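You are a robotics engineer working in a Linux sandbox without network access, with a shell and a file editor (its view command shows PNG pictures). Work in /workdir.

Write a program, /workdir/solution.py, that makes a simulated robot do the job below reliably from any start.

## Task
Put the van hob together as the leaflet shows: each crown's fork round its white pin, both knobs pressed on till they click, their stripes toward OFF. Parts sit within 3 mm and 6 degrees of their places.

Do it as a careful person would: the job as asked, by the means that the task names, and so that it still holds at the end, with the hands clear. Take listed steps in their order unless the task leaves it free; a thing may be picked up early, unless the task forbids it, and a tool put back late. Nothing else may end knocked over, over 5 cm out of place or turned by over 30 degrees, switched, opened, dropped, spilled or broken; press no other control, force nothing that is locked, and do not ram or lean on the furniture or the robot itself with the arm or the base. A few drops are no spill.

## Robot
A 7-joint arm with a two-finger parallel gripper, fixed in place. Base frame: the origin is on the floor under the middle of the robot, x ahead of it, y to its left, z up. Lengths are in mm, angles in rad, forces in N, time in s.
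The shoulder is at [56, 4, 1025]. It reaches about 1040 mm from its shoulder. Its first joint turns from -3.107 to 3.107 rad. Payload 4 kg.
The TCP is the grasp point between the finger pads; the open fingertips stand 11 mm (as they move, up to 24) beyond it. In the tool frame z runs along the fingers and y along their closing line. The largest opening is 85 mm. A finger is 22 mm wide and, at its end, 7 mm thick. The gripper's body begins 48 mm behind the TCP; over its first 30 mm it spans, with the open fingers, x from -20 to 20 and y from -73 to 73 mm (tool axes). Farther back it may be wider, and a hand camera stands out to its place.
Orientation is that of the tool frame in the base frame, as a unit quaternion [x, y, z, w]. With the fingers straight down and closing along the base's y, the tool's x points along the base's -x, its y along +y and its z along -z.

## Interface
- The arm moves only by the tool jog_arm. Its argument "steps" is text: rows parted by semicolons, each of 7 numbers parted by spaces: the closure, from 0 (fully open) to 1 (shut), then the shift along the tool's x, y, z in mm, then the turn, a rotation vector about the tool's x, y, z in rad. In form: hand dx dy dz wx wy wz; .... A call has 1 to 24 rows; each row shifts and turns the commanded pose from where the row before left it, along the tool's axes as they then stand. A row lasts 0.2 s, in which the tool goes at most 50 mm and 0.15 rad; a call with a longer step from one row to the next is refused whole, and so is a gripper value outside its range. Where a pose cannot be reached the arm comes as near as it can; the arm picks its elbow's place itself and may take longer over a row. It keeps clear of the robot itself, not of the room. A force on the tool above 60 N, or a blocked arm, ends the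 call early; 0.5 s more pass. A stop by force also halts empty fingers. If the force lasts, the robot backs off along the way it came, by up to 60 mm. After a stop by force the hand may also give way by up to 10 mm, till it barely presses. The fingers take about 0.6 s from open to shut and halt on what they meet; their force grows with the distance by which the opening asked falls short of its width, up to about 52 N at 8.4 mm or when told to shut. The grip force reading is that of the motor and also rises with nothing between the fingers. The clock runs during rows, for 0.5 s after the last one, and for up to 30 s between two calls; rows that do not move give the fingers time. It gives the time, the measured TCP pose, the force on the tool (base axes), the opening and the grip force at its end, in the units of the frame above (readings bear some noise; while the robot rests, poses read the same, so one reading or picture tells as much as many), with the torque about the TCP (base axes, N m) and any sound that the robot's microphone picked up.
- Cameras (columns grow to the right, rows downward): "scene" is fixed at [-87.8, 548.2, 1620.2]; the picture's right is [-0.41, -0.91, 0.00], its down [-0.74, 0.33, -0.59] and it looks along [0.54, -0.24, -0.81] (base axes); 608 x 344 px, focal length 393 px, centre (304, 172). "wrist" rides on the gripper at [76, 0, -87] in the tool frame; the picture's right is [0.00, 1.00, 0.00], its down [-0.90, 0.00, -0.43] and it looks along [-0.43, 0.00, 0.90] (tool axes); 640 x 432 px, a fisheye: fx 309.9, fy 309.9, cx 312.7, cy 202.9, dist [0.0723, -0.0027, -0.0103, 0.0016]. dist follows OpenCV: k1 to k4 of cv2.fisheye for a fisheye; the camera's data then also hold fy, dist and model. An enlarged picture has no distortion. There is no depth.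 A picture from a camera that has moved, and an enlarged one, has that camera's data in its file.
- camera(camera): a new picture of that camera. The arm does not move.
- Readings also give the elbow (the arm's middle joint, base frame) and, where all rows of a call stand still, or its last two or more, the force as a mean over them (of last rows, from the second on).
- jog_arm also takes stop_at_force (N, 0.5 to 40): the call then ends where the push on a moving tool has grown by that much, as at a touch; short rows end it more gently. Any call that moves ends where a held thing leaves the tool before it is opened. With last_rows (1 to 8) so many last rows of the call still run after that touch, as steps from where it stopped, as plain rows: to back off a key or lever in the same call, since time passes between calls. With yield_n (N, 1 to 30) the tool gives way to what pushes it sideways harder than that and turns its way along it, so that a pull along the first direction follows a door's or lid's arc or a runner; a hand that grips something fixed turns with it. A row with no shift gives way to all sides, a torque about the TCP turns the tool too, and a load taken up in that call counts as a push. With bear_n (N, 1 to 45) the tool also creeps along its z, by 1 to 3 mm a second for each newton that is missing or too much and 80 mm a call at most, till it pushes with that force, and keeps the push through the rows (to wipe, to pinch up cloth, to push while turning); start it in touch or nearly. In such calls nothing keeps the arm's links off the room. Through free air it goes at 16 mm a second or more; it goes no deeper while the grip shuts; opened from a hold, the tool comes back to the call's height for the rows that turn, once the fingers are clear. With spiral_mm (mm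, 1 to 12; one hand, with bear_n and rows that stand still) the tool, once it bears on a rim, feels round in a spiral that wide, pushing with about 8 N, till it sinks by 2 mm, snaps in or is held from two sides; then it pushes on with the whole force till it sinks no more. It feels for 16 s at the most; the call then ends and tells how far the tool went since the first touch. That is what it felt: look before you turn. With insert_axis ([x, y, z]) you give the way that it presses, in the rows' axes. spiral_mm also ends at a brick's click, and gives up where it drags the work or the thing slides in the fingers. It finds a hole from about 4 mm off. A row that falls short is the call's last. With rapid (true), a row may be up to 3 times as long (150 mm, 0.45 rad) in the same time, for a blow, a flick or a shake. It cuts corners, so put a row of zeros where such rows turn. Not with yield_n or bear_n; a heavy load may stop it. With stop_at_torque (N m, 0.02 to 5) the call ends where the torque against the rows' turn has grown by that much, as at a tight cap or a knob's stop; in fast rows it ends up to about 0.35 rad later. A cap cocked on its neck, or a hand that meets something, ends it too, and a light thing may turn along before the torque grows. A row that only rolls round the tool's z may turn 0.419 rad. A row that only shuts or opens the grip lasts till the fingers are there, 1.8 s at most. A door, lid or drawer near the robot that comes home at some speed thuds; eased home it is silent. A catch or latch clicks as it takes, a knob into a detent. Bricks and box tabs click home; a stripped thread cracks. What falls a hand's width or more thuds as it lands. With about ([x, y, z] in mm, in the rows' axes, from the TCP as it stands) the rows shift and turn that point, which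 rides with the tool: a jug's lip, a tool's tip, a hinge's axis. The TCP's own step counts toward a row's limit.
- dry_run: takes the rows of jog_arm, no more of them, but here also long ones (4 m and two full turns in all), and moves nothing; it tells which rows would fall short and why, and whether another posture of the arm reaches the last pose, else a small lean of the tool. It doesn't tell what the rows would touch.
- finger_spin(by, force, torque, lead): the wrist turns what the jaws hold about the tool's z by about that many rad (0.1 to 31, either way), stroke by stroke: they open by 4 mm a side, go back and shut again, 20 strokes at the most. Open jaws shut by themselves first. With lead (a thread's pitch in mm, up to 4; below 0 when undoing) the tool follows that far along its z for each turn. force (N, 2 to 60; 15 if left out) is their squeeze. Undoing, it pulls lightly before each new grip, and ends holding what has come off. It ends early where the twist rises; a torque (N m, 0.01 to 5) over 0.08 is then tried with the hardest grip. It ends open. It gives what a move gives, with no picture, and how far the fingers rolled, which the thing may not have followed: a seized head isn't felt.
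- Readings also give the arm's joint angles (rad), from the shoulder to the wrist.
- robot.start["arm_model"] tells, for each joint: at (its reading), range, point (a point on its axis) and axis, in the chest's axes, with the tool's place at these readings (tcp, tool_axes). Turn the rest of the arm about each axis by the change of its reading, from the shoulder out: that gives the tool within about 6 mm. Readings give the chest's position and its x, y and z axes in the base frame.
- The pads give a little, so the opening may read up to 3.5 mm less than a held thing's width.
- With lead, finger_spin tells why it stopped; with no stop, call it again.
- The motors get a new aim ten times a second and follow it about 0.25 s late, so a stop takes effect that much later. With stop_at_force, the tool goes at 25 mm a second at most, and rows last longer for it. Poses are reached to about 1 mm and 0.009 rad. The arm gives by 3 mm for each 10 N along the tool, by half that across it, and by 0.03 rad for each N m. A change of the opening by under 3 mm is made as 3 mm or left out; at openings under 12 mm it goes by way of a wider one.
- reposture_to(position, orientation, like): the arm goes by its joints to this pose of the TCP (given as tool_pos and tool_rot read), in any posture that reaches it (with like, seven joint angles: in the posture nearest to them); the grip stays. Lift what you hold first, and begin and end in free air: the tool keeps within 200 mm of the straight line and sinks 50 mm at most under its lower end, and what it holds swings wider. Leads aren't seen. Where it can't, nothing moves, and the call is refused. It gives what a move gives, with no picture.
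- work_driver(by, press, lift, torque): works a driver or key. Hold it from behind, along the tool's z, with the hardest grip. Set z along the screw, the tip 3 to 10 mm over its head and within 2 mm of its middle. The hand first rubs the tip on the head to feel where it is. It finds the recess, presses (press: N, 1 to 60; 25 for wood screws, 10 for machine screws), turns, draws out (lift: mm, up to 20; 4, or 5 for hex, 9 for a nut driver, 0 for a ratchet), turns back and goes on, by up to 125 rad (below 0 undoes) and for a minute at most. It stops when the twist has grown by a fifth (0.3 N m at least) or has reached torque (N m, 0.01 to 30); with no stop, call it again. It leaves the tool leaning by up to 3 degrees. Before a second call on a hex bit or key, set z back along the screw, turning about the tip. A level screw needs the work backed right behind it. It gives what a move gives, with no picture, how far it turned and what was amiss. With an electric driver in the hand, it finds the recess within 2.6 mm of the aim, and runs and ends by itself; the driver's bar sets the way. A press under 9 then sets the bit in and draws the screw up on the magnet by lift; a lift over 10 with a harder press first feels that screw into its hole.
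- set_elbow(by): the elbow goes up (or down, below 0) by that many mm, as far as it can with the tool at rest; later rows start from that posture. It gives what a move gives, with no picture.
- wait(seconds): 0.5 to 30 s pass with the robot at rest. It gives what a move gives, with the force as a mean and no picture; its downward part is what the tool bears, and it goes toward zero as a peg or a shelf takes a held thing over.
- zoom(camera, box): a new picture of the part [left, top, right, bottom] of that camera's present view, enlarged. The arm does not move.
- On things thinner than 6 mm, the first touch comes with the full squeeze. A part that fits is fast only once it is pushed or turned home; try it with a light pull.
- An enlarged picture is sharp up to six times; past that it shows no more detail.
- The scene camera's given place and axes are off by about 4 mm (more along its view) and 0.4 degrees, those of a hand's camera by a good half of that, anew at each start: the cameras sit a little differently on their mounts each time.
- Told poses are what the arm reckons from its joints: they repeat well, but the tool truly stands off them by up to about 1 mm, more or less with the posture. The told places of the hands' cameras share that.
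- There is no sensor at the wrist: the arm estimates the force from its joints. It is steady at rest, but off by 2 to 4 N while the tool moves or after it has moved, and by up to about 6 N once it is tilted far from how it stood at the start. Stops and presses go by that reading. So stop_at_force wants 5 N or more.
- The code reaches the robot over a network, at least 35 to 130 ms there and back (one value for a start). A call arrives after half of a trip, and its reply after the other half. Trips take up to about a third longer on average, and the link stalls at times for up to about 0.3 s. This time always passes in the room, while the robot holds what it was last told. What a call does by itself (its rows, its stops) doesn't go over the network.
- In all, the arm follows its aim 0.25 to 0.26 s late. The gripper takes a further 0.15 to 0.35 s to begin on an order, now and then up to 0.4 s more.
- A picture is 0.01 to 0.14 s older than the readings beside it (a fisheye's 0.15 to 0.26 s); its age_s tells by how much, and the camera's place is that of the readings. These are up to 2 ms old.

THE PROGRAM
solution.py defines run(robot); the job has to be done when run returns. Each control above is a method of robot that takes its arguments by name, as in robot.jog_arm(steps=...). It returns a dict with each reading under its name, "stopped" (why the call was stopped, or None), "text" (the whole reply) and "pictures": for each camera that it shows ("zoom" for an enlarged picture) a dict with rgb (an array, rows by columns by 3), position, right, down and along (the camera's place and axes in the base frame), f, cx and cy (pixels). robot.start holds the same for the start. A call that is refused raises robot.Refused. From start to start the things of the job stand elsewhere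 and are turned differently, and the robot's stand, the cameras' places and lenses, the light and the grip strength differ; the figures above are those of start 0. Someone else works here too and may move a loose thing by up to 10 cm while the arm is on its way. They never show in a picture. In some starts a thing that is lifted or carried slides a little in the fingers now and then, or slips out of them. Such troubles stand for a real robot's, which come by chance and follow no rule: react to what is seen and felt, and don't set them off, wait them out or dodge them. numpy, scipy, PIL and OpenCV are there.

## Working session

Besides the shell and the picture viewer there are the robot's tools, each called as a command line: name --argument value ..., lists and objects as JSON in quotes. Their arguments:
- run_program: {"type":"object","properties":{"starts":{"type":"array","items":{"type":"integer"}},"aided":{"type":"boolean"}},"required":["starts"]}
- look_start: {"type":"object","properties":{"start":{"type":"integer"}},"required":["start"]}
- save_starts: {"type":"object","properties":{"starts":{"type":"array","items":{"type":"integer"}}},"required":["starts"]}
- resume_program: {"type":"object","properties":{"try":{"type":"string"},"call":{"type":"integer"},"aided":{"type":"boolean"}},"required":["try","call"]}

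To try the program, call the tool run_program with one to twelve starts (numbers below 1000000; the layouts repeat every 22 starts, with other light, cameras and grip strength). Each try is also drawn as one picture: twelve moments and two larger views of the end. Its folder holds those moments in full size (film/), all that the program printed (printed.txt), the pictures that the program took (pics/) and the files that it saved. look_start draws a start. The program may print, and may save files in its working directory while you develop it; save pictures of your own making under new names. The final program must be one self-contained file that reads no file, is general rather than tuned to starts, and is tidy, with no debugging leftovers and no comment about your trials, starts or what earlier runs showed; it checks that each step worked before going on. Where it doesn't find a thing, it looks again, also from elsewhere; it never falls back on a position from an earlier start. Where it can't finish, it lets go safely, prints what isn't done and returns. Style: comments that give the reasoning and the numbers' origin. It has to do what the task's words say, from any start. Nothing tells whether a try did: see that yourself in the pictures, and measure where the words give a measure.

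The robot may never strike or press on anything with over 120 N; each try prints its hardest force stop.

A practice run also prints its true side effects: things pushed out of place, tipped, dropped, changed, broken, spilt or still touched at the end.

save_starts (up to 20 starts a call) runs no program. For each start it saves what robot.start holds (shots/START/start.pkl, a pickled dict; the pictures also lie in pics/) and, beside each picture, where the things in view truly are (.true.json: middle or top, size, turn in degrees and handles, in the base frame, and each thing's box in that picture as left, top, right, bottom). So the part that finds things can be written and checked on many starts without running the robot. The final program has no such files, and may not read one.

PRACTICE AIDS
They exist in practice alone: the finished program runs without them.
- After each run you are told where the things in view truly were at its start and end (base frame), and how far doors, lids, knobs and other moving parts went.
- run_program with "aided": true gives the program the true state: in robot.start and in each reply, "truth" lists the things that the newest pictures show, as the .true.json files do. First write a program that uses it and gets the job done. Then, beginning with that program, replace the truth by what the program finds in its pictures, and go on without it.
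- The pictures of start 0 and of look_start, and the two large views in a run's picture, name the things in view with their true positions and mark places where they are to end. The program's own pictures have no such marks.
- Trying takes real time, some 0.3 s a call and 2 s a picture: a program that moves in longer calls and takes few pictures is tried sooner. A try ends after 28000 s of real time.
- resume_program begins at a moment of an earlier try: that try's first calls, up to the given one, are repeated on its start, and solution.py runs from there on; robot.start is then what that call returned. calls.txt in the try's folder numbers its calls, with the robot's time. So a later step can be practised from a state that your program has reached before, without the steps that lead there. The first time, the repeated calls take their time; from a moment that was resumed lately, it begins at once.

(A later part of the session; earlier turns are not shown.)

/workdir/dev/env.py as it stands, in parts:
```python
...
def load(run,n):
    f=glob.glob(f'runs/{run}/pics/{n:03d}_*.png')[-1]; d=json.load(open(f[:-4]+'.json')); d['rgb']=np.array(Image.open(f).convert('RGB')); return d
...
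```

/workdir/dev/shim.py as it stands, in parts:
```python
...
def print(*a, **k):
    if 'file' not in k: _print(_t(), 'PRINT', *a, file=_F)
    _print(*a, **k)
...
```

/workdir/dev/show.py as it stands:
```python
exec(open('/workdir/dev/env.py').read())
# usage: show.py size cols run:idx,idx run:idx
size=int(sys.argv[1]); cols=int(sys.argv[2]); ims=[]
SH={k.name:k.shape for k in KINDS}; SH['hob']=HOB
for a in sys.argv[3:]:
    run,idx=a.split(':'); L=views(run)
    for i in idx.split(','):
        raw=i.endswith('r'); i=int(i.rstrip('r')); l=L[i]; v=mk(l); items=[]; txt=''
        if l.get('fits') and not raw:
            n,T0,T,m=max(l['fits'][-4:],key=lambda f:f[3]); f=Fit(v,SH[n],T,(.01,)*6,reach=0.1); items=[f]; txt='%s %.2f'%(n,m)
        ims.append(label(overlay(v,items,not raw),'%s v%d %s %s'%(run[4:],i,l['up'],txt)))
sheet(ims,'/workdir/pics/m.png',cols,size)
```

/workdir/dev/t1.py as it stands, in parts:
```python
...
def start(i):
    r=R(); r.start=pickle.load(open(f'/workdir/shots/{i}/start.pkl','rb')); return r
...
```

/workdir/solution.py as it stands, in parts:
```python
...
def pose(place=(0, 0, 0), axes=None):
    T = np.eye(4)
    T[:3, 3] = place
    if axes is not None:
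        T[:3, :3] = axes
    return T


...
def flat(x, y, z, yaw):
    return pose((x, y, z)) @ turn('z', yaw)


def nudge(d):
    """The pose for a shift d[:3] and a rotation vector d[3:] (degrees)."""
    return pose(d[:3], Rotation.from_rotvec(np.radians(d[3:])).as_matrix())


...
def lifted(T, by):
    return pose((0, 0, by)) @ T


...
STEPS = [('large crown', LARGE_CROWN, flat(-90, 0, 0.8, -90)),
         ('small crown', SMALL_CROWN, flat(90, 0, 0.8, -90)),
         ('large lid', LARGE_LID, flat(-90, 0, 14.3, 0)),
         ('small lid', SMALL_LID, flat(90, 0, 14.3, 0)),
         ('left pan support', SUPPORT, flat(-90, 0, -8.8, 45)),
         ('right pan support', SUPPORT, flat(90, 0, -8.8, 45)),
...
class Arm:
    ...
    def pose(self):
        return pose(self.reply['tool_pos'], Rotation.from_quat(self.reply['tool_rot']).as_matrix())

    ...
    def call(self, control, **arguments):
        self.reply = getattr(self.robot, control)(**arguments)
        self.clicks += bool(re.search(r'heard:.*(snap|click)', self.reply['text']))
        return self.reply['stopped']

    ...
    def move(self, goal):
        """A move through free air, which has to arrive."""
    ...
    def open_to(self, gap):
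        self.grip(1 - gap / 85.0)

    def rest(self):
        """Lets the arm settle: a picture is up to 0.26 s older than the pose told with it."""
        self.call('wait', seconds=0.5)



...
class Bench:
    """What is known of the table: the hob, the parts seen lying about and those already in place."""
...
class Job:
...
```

View /workdir/pics/m.png

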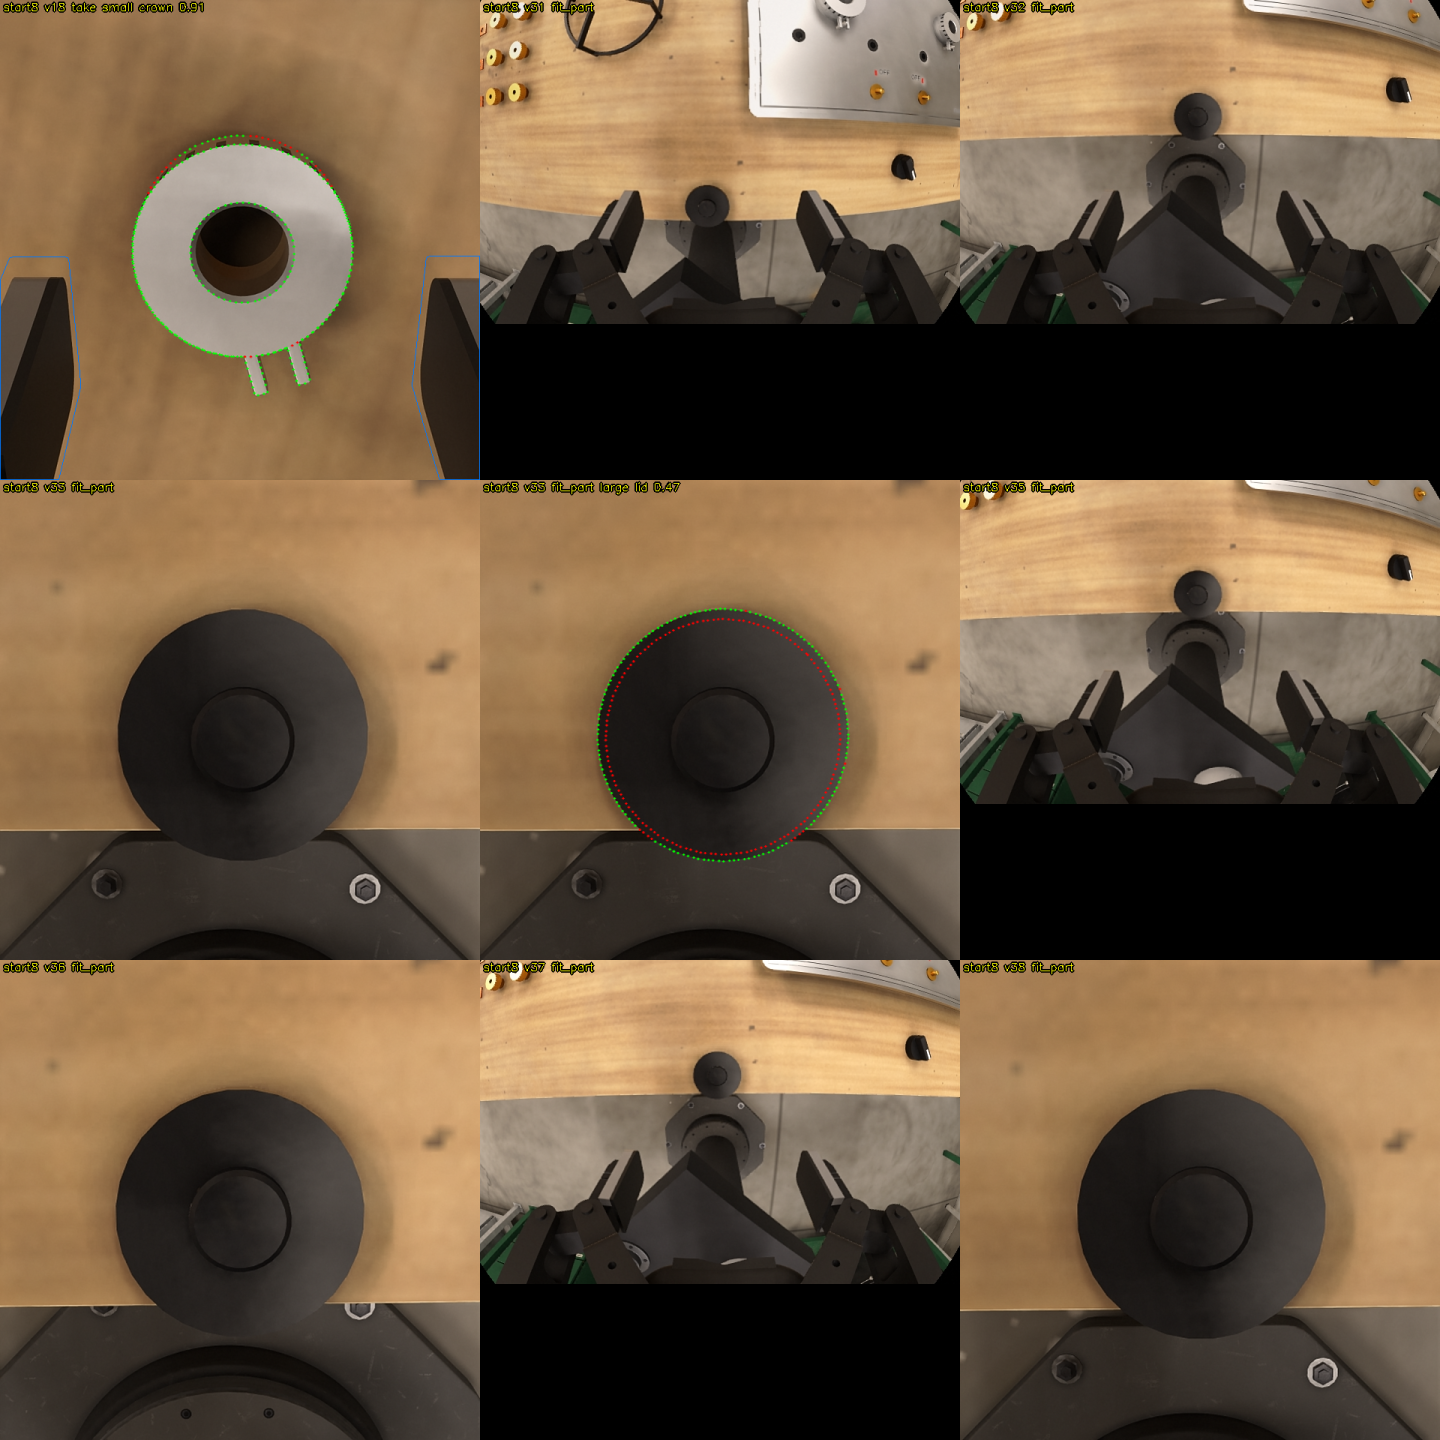

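```bash
cd /workdir && for r in 009_start5 009_start10 009_start12 009_start15 008_start8 008_start10; do echo "== $r"; grep -B4 -A6 "held thing left the tool |" runs/$r/dev.txt | grep -v PRINT| cut -c1-200; done; for r in 009_start15 009_start16 009_start12 009_start19; do echo "== $r"; grep -B2 -A5 "TROUBLE in take the .* is not where" runs/$r/dev.txt | grep -v PRINT| cut -c1-200; done
```

```text
== 009_start5
 259.9 sits True v36 m0.74 turn 1.00 [ 0.21  0.18  0.43 -0.01  0.05 -0.  ]
 259.9 fit_part === done small lid cpu 4
 274.0 stand_fit pan support v38 m0.96 turn 0.90 (805.1 68.0 740.5 y50.9 l0.0)
 274.0 choose_grip heading 0 tilt 20 twist 0 width 4 j7 -1.1
 291.3    call jog_arm stopped in row 2: the held thing left the tool |  F [1.2, -0.7, 2.0] gap 0.0
 291.3 TROUBLE in take the arm stopped: stopped in row 2: the held thing left the tool; the commanded pose is now the measured one
 294.7 back_off done at [772.6  95.5 886.6]
 310.9 stand_fit pan support v41 m0.93 turn 0.86 (799.0 73.2 740.2 y52.9 l0.1)
 310.9 choose_grip heading 0 tilt 20 twist 0 width 4 j7 1.2
 316.8 TROUBLE in take the pan support is not where it was
== 009_start10
 167.5 stand_fit large lid v24 m0.91 turn 1.00 (277.6 329.6 740.4 y-0.0 l0.0)
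 167.5 choose_grip heading 0 tilt 15 twist 0 width 56 j7 2.3
 185.5 take v25 m0.81 n244 d[-0.62  0.13 -0.23 -0.    0.   -0.02] gap 55.8 grip 46
 186.7 see_held v26 m0.88 n263 moved [ 0.16 -0.11  0.04  0.01  0.01 -0.  ] turn 1.00 0.0 fits 1
 189.6    call jog_arm stopped in row 5: the held thing left the tool |  F [-0.2, -0.4, 1.3] gap 44.9
 192.5 back_off done at [359.3 323.  898.9]
 209.0 stand_fit large lid v29 m0.89 turn 1.00 (297.6 295.2 740.6 y-0.0 l0.0)
 209.0 choose_grip heading 0 tilt 15 twist 0 width 56 j7 -2.3
 226.6 take v30 m0.82 n247 d[-0.22  0.23 -0.27 -0.01  0.   -0.1 ] gap 55.4 grip 46
 227.7 see_held v31 m0.93 n280 moved [ 0.46  0.28  0.16  0.51  0.26 -0.  ] turn 1.00 0.0 fits 1
== 009_start12
 382.0 sits True v54 m0.77 turn 0.81 [ 0.5  -0.45 -0.46  0.01  0.   -0.05]
 382.0 fit_part === done pan support cpu 7
 397.4 stand_fit knob v56 m0.86 turn 0.87 (408.0 125.7 740.4 y-125.5 l0.2)
 397.4 choose_grip heading 0 tilt 5 twist 0 width 12 j7 -2.7
 416.1    call jog_arm stopped in row 2: the held thing left the tool |  F [0.2, -1.0, -1.1] gap 0.0
 416.1 TROUBLE in take the arm stopped: stopped in row 2: the held thing left the tool; the commanded pose is now the measured one
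 419.0 back_off done at [409.6 128.  864.2]
 435.3 stand_fit knob v59 m0.88 turn 0.87 (408.4 126.6 740.8 y-125.4 l0.2)
 435.3 choose_grip heading 180 tilt -5 twist 0 width 12 j7 0.5
 450.4 take v60 m0.96 n287 d[-0.24  0.02  0.11 -0.   -0.02  0.03] gap 12.1 grip 37
== 009_start15
  59.0 stand_fit large crown v10 m0.98 turn 0.79 (649.2 -13.4 741.2 y-74.4 l0.1)
  59.0 choose_grip heading 165 tilt 15 twist 0 width 52 j7 1.9
  75.6 take v11 m0.90 n269 d[-0.13  0.05 -1.1   0.01 -0.1  -0.28] gap 51.9 grip 48
  76.6 see_held v12 m0.88 n264 moved [ 0.27 -0.77  0.13 -0.22  0.03 -0.12] turn 0.56 0.0 fits 2
  79.5    call jog_arm stopped in row 6: the held thing left the tool | heard: thud F [-0.5, -2.1, 0.9] gap 44.0
  82.2 back_off done at [584.3 151.7 903.1]
  98.0 stand_fit large crown v15 m0.98 turn 0.78 (613.5 100.8 740.9 y-91.9 l0.1)
  98.0 choose_grip heading -165 tilt 15 twist 0 width 52 j7 2.0
 114.0 take v16 m0.92 n276 d[-0.1  -0.43 -0.36  0.04 -0.09 -0.02] gap 51.9 grip 48
 115.0 see_held v17 m0.88 n264 moved [-0.01 -0.63  0.28 -0.06 -0.6   0.02] turn 0.61 0.0 fits 2
== 008_start8
== 008_start10
== 009_start15
 293.4 stand_fit pan support v43 m0.85 turn 0.86 (780.2 135.9 739.9 y79.4 l0.2)
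 293.4 choose_grip heading 0 tilt 20 twist 0 width 4 j7 -0.6
 301.2 TROUBLE in take the pan support is not where it was
 304.3 back_off done at [737.5 144.6 896.7]
 323.8 stand_fit pan support v47 m0.83 turn 0.85 (357.9 613.5 739.5 y20.2 l0.2)
 323.8 choose_grip heading 0 tilt 20 twist 0 width 4 j7 -1.2
 338.8 take v48 m0.89 n267 d[ 0.07 -0.27  0.08 -0.08  0.06  0.  ] gap 4.1 grip 45
== 009_start16
 274.4 stand_fit pan support v38 m0.87 turn 0.86 (408.9 587.1 739.5 y57.9 l0.1)
 274.4 choose_grip heading 0 tilt 15 twist 0 width 4 j7 -0.0
 280.7 TROUBLE in take the pan support is not where it was
 284.1 back_off done at [386.4 552.3 895.8]
 298.0 stand_fit pan support v41 m0.94 turn 0.86 (868.0 131.7 739.8 y36.8 l0.1)
 298.0 choose_grip heading 0 tilt 20 twist 0 width 4 j7 0.7
 314.0 take v42 m0.94 n282 d[ 0.23 -0.08 -0.27  0.03  0.    0.04] gap 4.0 grip 48
== 009_start12
  60.2 stand_fit large crown v10 m0.99 turn 0.82 (732.1 -62.8 741.8 y95.5 l0.0)
  60.2 choose_grip heading -165 tilt 10 twist 0 width 52 j7 -1.3
  68.3 TROUBLE in take the large crown is not where it was
  71.4 back_off done at [731.9 -59.1 867.4]
  89.7 stand_fit large crown v14 m0.98 turn 0.83 (656.9 -9.6 741.8 y92.5 l0.0)
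  89.7 choose_grip heading -165 tilt 10 twist 0 width 52 j7 -1.5
 107.7 take v15 m0.93 n279 d[ 0.05 -0.28 -0.48 -0.04 -0.09  0.14] gap 51.9 grip 36
== 009_start19
  56.0 stand_fit large crown v10 m0.94 turn 0.82 (413.3 244.9 740.7 y30.3 l0.0)
  56.0 choose_grip heading 135 tilt 15 twist 0 width 52 j7 2.6
  63.9 TROUBLE in take the large crown is not where it was
  66.7 back_off done at [418.  243.2 865.9]
  85.2 stand_fit large crown v14 m0.97 turn 0.82 (362.7 301.3 741.0 y30.0 l0.0)
  85.2 choose_grip heading 165 tilt 5 twist 0 width 52 j7 2.7
 104.2 take v15 m0.91 n273 d[-0.27  0.98 -0.39  0.02 -0.03 -0.02] gap 52.0 grip 41
```

```bash
cd /workdir && grep -n "" runs/009_start8/calls.txt | sed -n 1,3p | cut -c1-200; awk '{print}' runs/009_start8/calls.txt | grep -n -E " 2(2[0-9]|3[0-5])\.[0-9]" | cut -c1-330 | head -30
```

```text
1:1 1.0 s jog_arm
2:2 2.0 s jog_arm
3:3 9.7 s reposture_to
146:146 220.1 s wait
147:147 222.1 s jog_arm
148:148 223.3 s wait
149:149 225.6 s jog_arm
150:150 226.9 s wait
151:151 228.0 s jog_arm
152:152 229.1 s wait
153:153 229.2 s zoom
154:154 230.7 s jog_arm
155:155 231.8 s jog_arm
156:156 233.2 s jog_arm
157:157 234.6 s jog_arm
```

```bash
cd /workdir && python3 dev/show.py 400 4 009_start5:41,42,43r,44r 009_start15:43,44,45r,46r 009_start16:38,39,40r,41; sed -n '/316.8/,$p' runs/009_start5/dev.txt | head -8 | cut -c1-200
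```

```text
 316.8 TROUBLE in take the pan support is not where it was
 316.8 PRINT Trying again: the pan support is not where it was.
 320.1 back_off done at [773.5  39.  896.3]
 338.5 stand_fit pan support v45 m0.95 turn 0.87 (735.9 22.7 740.3 y52.8 l0.1)
 338.5 choose_grip heading 0 tilt 20 twist 0 width 4 j7 -1.1
 355.7 take v46 m0.95 n284 d[ 0.6   0.18  0.11  0.05 -0.06  0.06] gap 3.9 grip 36
 356.8 see_held v47 m0.97 n291 moved [-0.72  0.43 -0.02  0.    0.35  0.03] turn 0.94 0.0 fits 2
 365.7 see_held v48 m0.89 n267 moved [-0.38 -0.47  0.17  0.04  0.08  0.  ] turn 0.76 0.0 fits 2
```

View /workdir/pics/m.png

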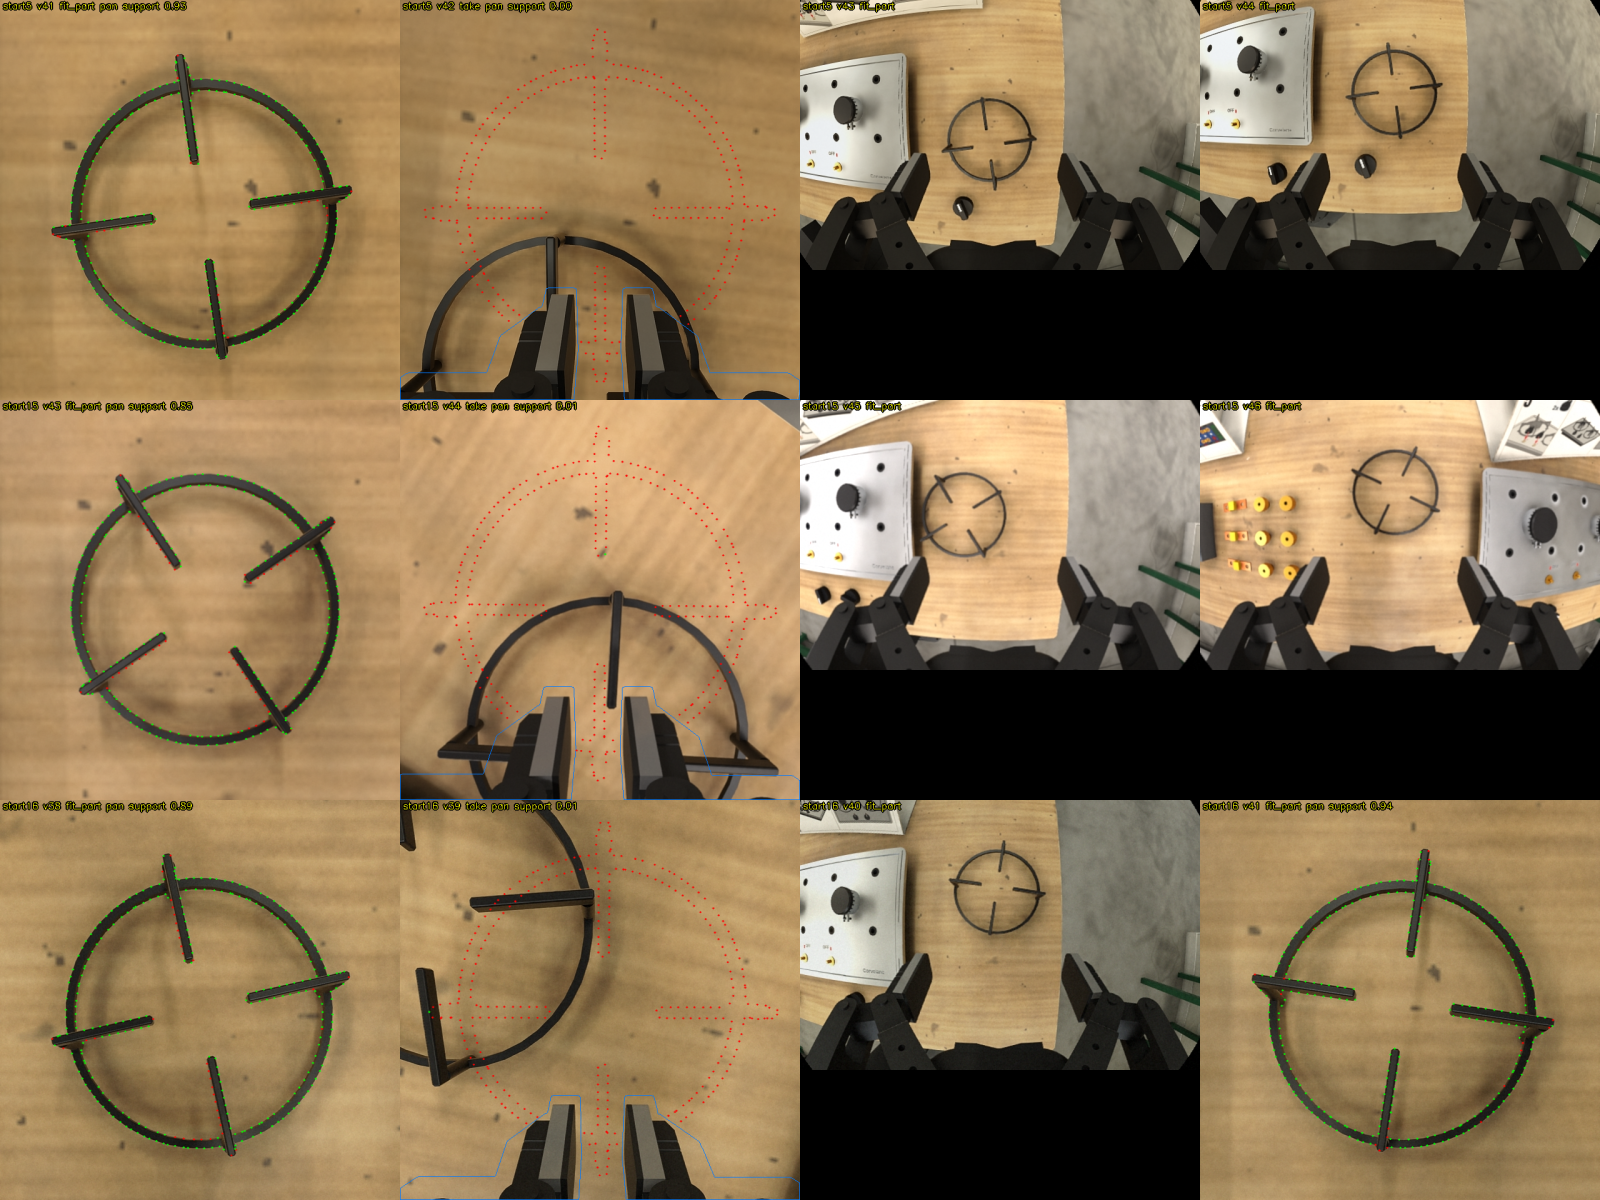

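```bash
cd /workdir && ls shots | tr '\n' ' '; cat > dev/resume.py <<'EOF'

# ======== DEV RESUME
def restore(robot, run, start, placed):
    class F:
        def __init__(s): s.start = _pk.load(open('/workdir/shots/%d/start.pkl' % start, 'rb'))
    job = Job(F()); job.arm.robot = robot; job.arm.reply = robot.start
    line = next(l for l in open('/workdir/runs/%s/dev.txt' % run) if 'learn_hob' in l)
    n = [float(x) for x in re.findall(r'-?\d+\.?\d*', line.split('learn_hob')[1])]
    job.bench = Bench(flat(*n[:4])); job.eye.mount = nudge(np.array(n[5:11]))
    job.bench.placed = [(k, s) for _, k, s in STEPS[:placed]]
    job.arm.closure = 1 - job.arm.gap / 85
    return job
EOF
cat > dev/x1.py <<'EOF'
def run(robot):
    job = restore(robot, '009_start8', 8, 2); arm = job.arm
    arm.open_to(56 - OVER); arm.rest(); print('grip', arm.reply['finger_force'], arm.gap)
    arm.move(lifted(arm.pose, 35)); arm.rest()
    goal = pose((558, 346, 848), arm.pose[:3, :3])
    print(arm.line(lifted(arm.pose, 848 - arm.pose[2, 3])), arm.pose[:3, 3], arm.reply['time_s'])
    print(arm.line(goal, step=STEP), arm.pose[:3, 3], arm.reply['time_s'])
    arm.call('wait', seconds=2)
EOF
(cat src/*.py dev/shim.py dev/resume.py; echo "OVER=3; STEP=40"; cat dev/x1.py) > solution.py; sed -n 144,152p runs/009_start8/calls.txt
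```

```text
0 1 10 11 12 13 14 15 16 17 18 19 2 3 4 5 6 7 8 9 144 217.5 s zoom
145 218.9 s jog_arm
146 220.1 s wait
147 222.1 s jog_arm
148 223.3 s wait
149 225.6 s jog_arm
150 226.9 s wait
151 228.0 s jog_arm
152 229.1 s wait
```

resume_program --try "009_start8" --call 148

```text
start 8: the program ran to its end; ended at 234 s after 7 calls; force stops 0; side effects: none; picture: runs/010_start8/film.png
truly, at the start (base frame, mm): large burner crown middle [668.0, -60.0, 750.0], turned 35.0 degrees; large burner lid middle [308.0, 343.0, 747.0], turned -31.0 degrees; small burner crown middle [199.0, 415.0, 750.0], turned -105.0 degrees; small burner lid middle [781.0, -109.0, 747.0], turned -31.0 degrees; pan support middle [380.0, 541.0, 764.0], turned 161.0 degrees; pan support middle [874.0, 93.0, 764.0], turned 76.0 degrees; hob knob middle [754.0, 26.0, 753.0], turned 45.0 degrees; hob knob middle [516.0, 107.0, 753.0], turned 167.0 degrees; van hob middle [605.0, 265.0, 771.0], turned -45.0 degrees
truly, at the end (base frame, mm): large burner crown middle [555.0, 343.0, 793.0], turned -45.0 degrees; large burner lid middle [316.0, 303.0, 747.0], turned 20.0 degrees; small burner crown middle [682.0, 215.0, 793.0], turned -44.0 degrees; small burner lid middle [781.0, -109.0, 747.0], turned -31.0 degrees; pan support middle [380.0, 541.0, 764.0], turned 161.0 degrees; pan support middle [874.0, 93.0, 764.0], turned 76.0 degrees; hob knob middle [754.0, 26.0, 753.0], turned 45.0 degrees; hob knob middle [516.0, 107.0, 753.0], turned 167.0 degrees; van hob middle [605.0, 265.0, 771.0], turned -45.0 degrees; terminal thumb nut middle [204.0, 574.0, 751.0], turned -45.0 degrees; terminal thumb nut middle [246.0, 617.0, 751.0], turned -45.0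 degrees; terminal thumb nut middle [288.0, 659.0, 751.0], turned -45.0 degrees; terminal thumb nut middle [164.0, 614.0, 751.0], turned -45.0 degrees; terminal thumb nut middle [206.0, 656.0, 751.0], turned -45.0 degrees; terminal thumb nut middle [249.0, 699.0, 751.0], turned -45.0 degrees; hob leaflet middle [778.0, 554.0, 873.0], turned -47.0 degrees
grip 20.1 55.9
None [303.1 344.8 848.8] 229.8
stopped in row 3: the held thing left the tool; the commanded pose is now the measured one [383.1 345.  847.9] 231.1
```

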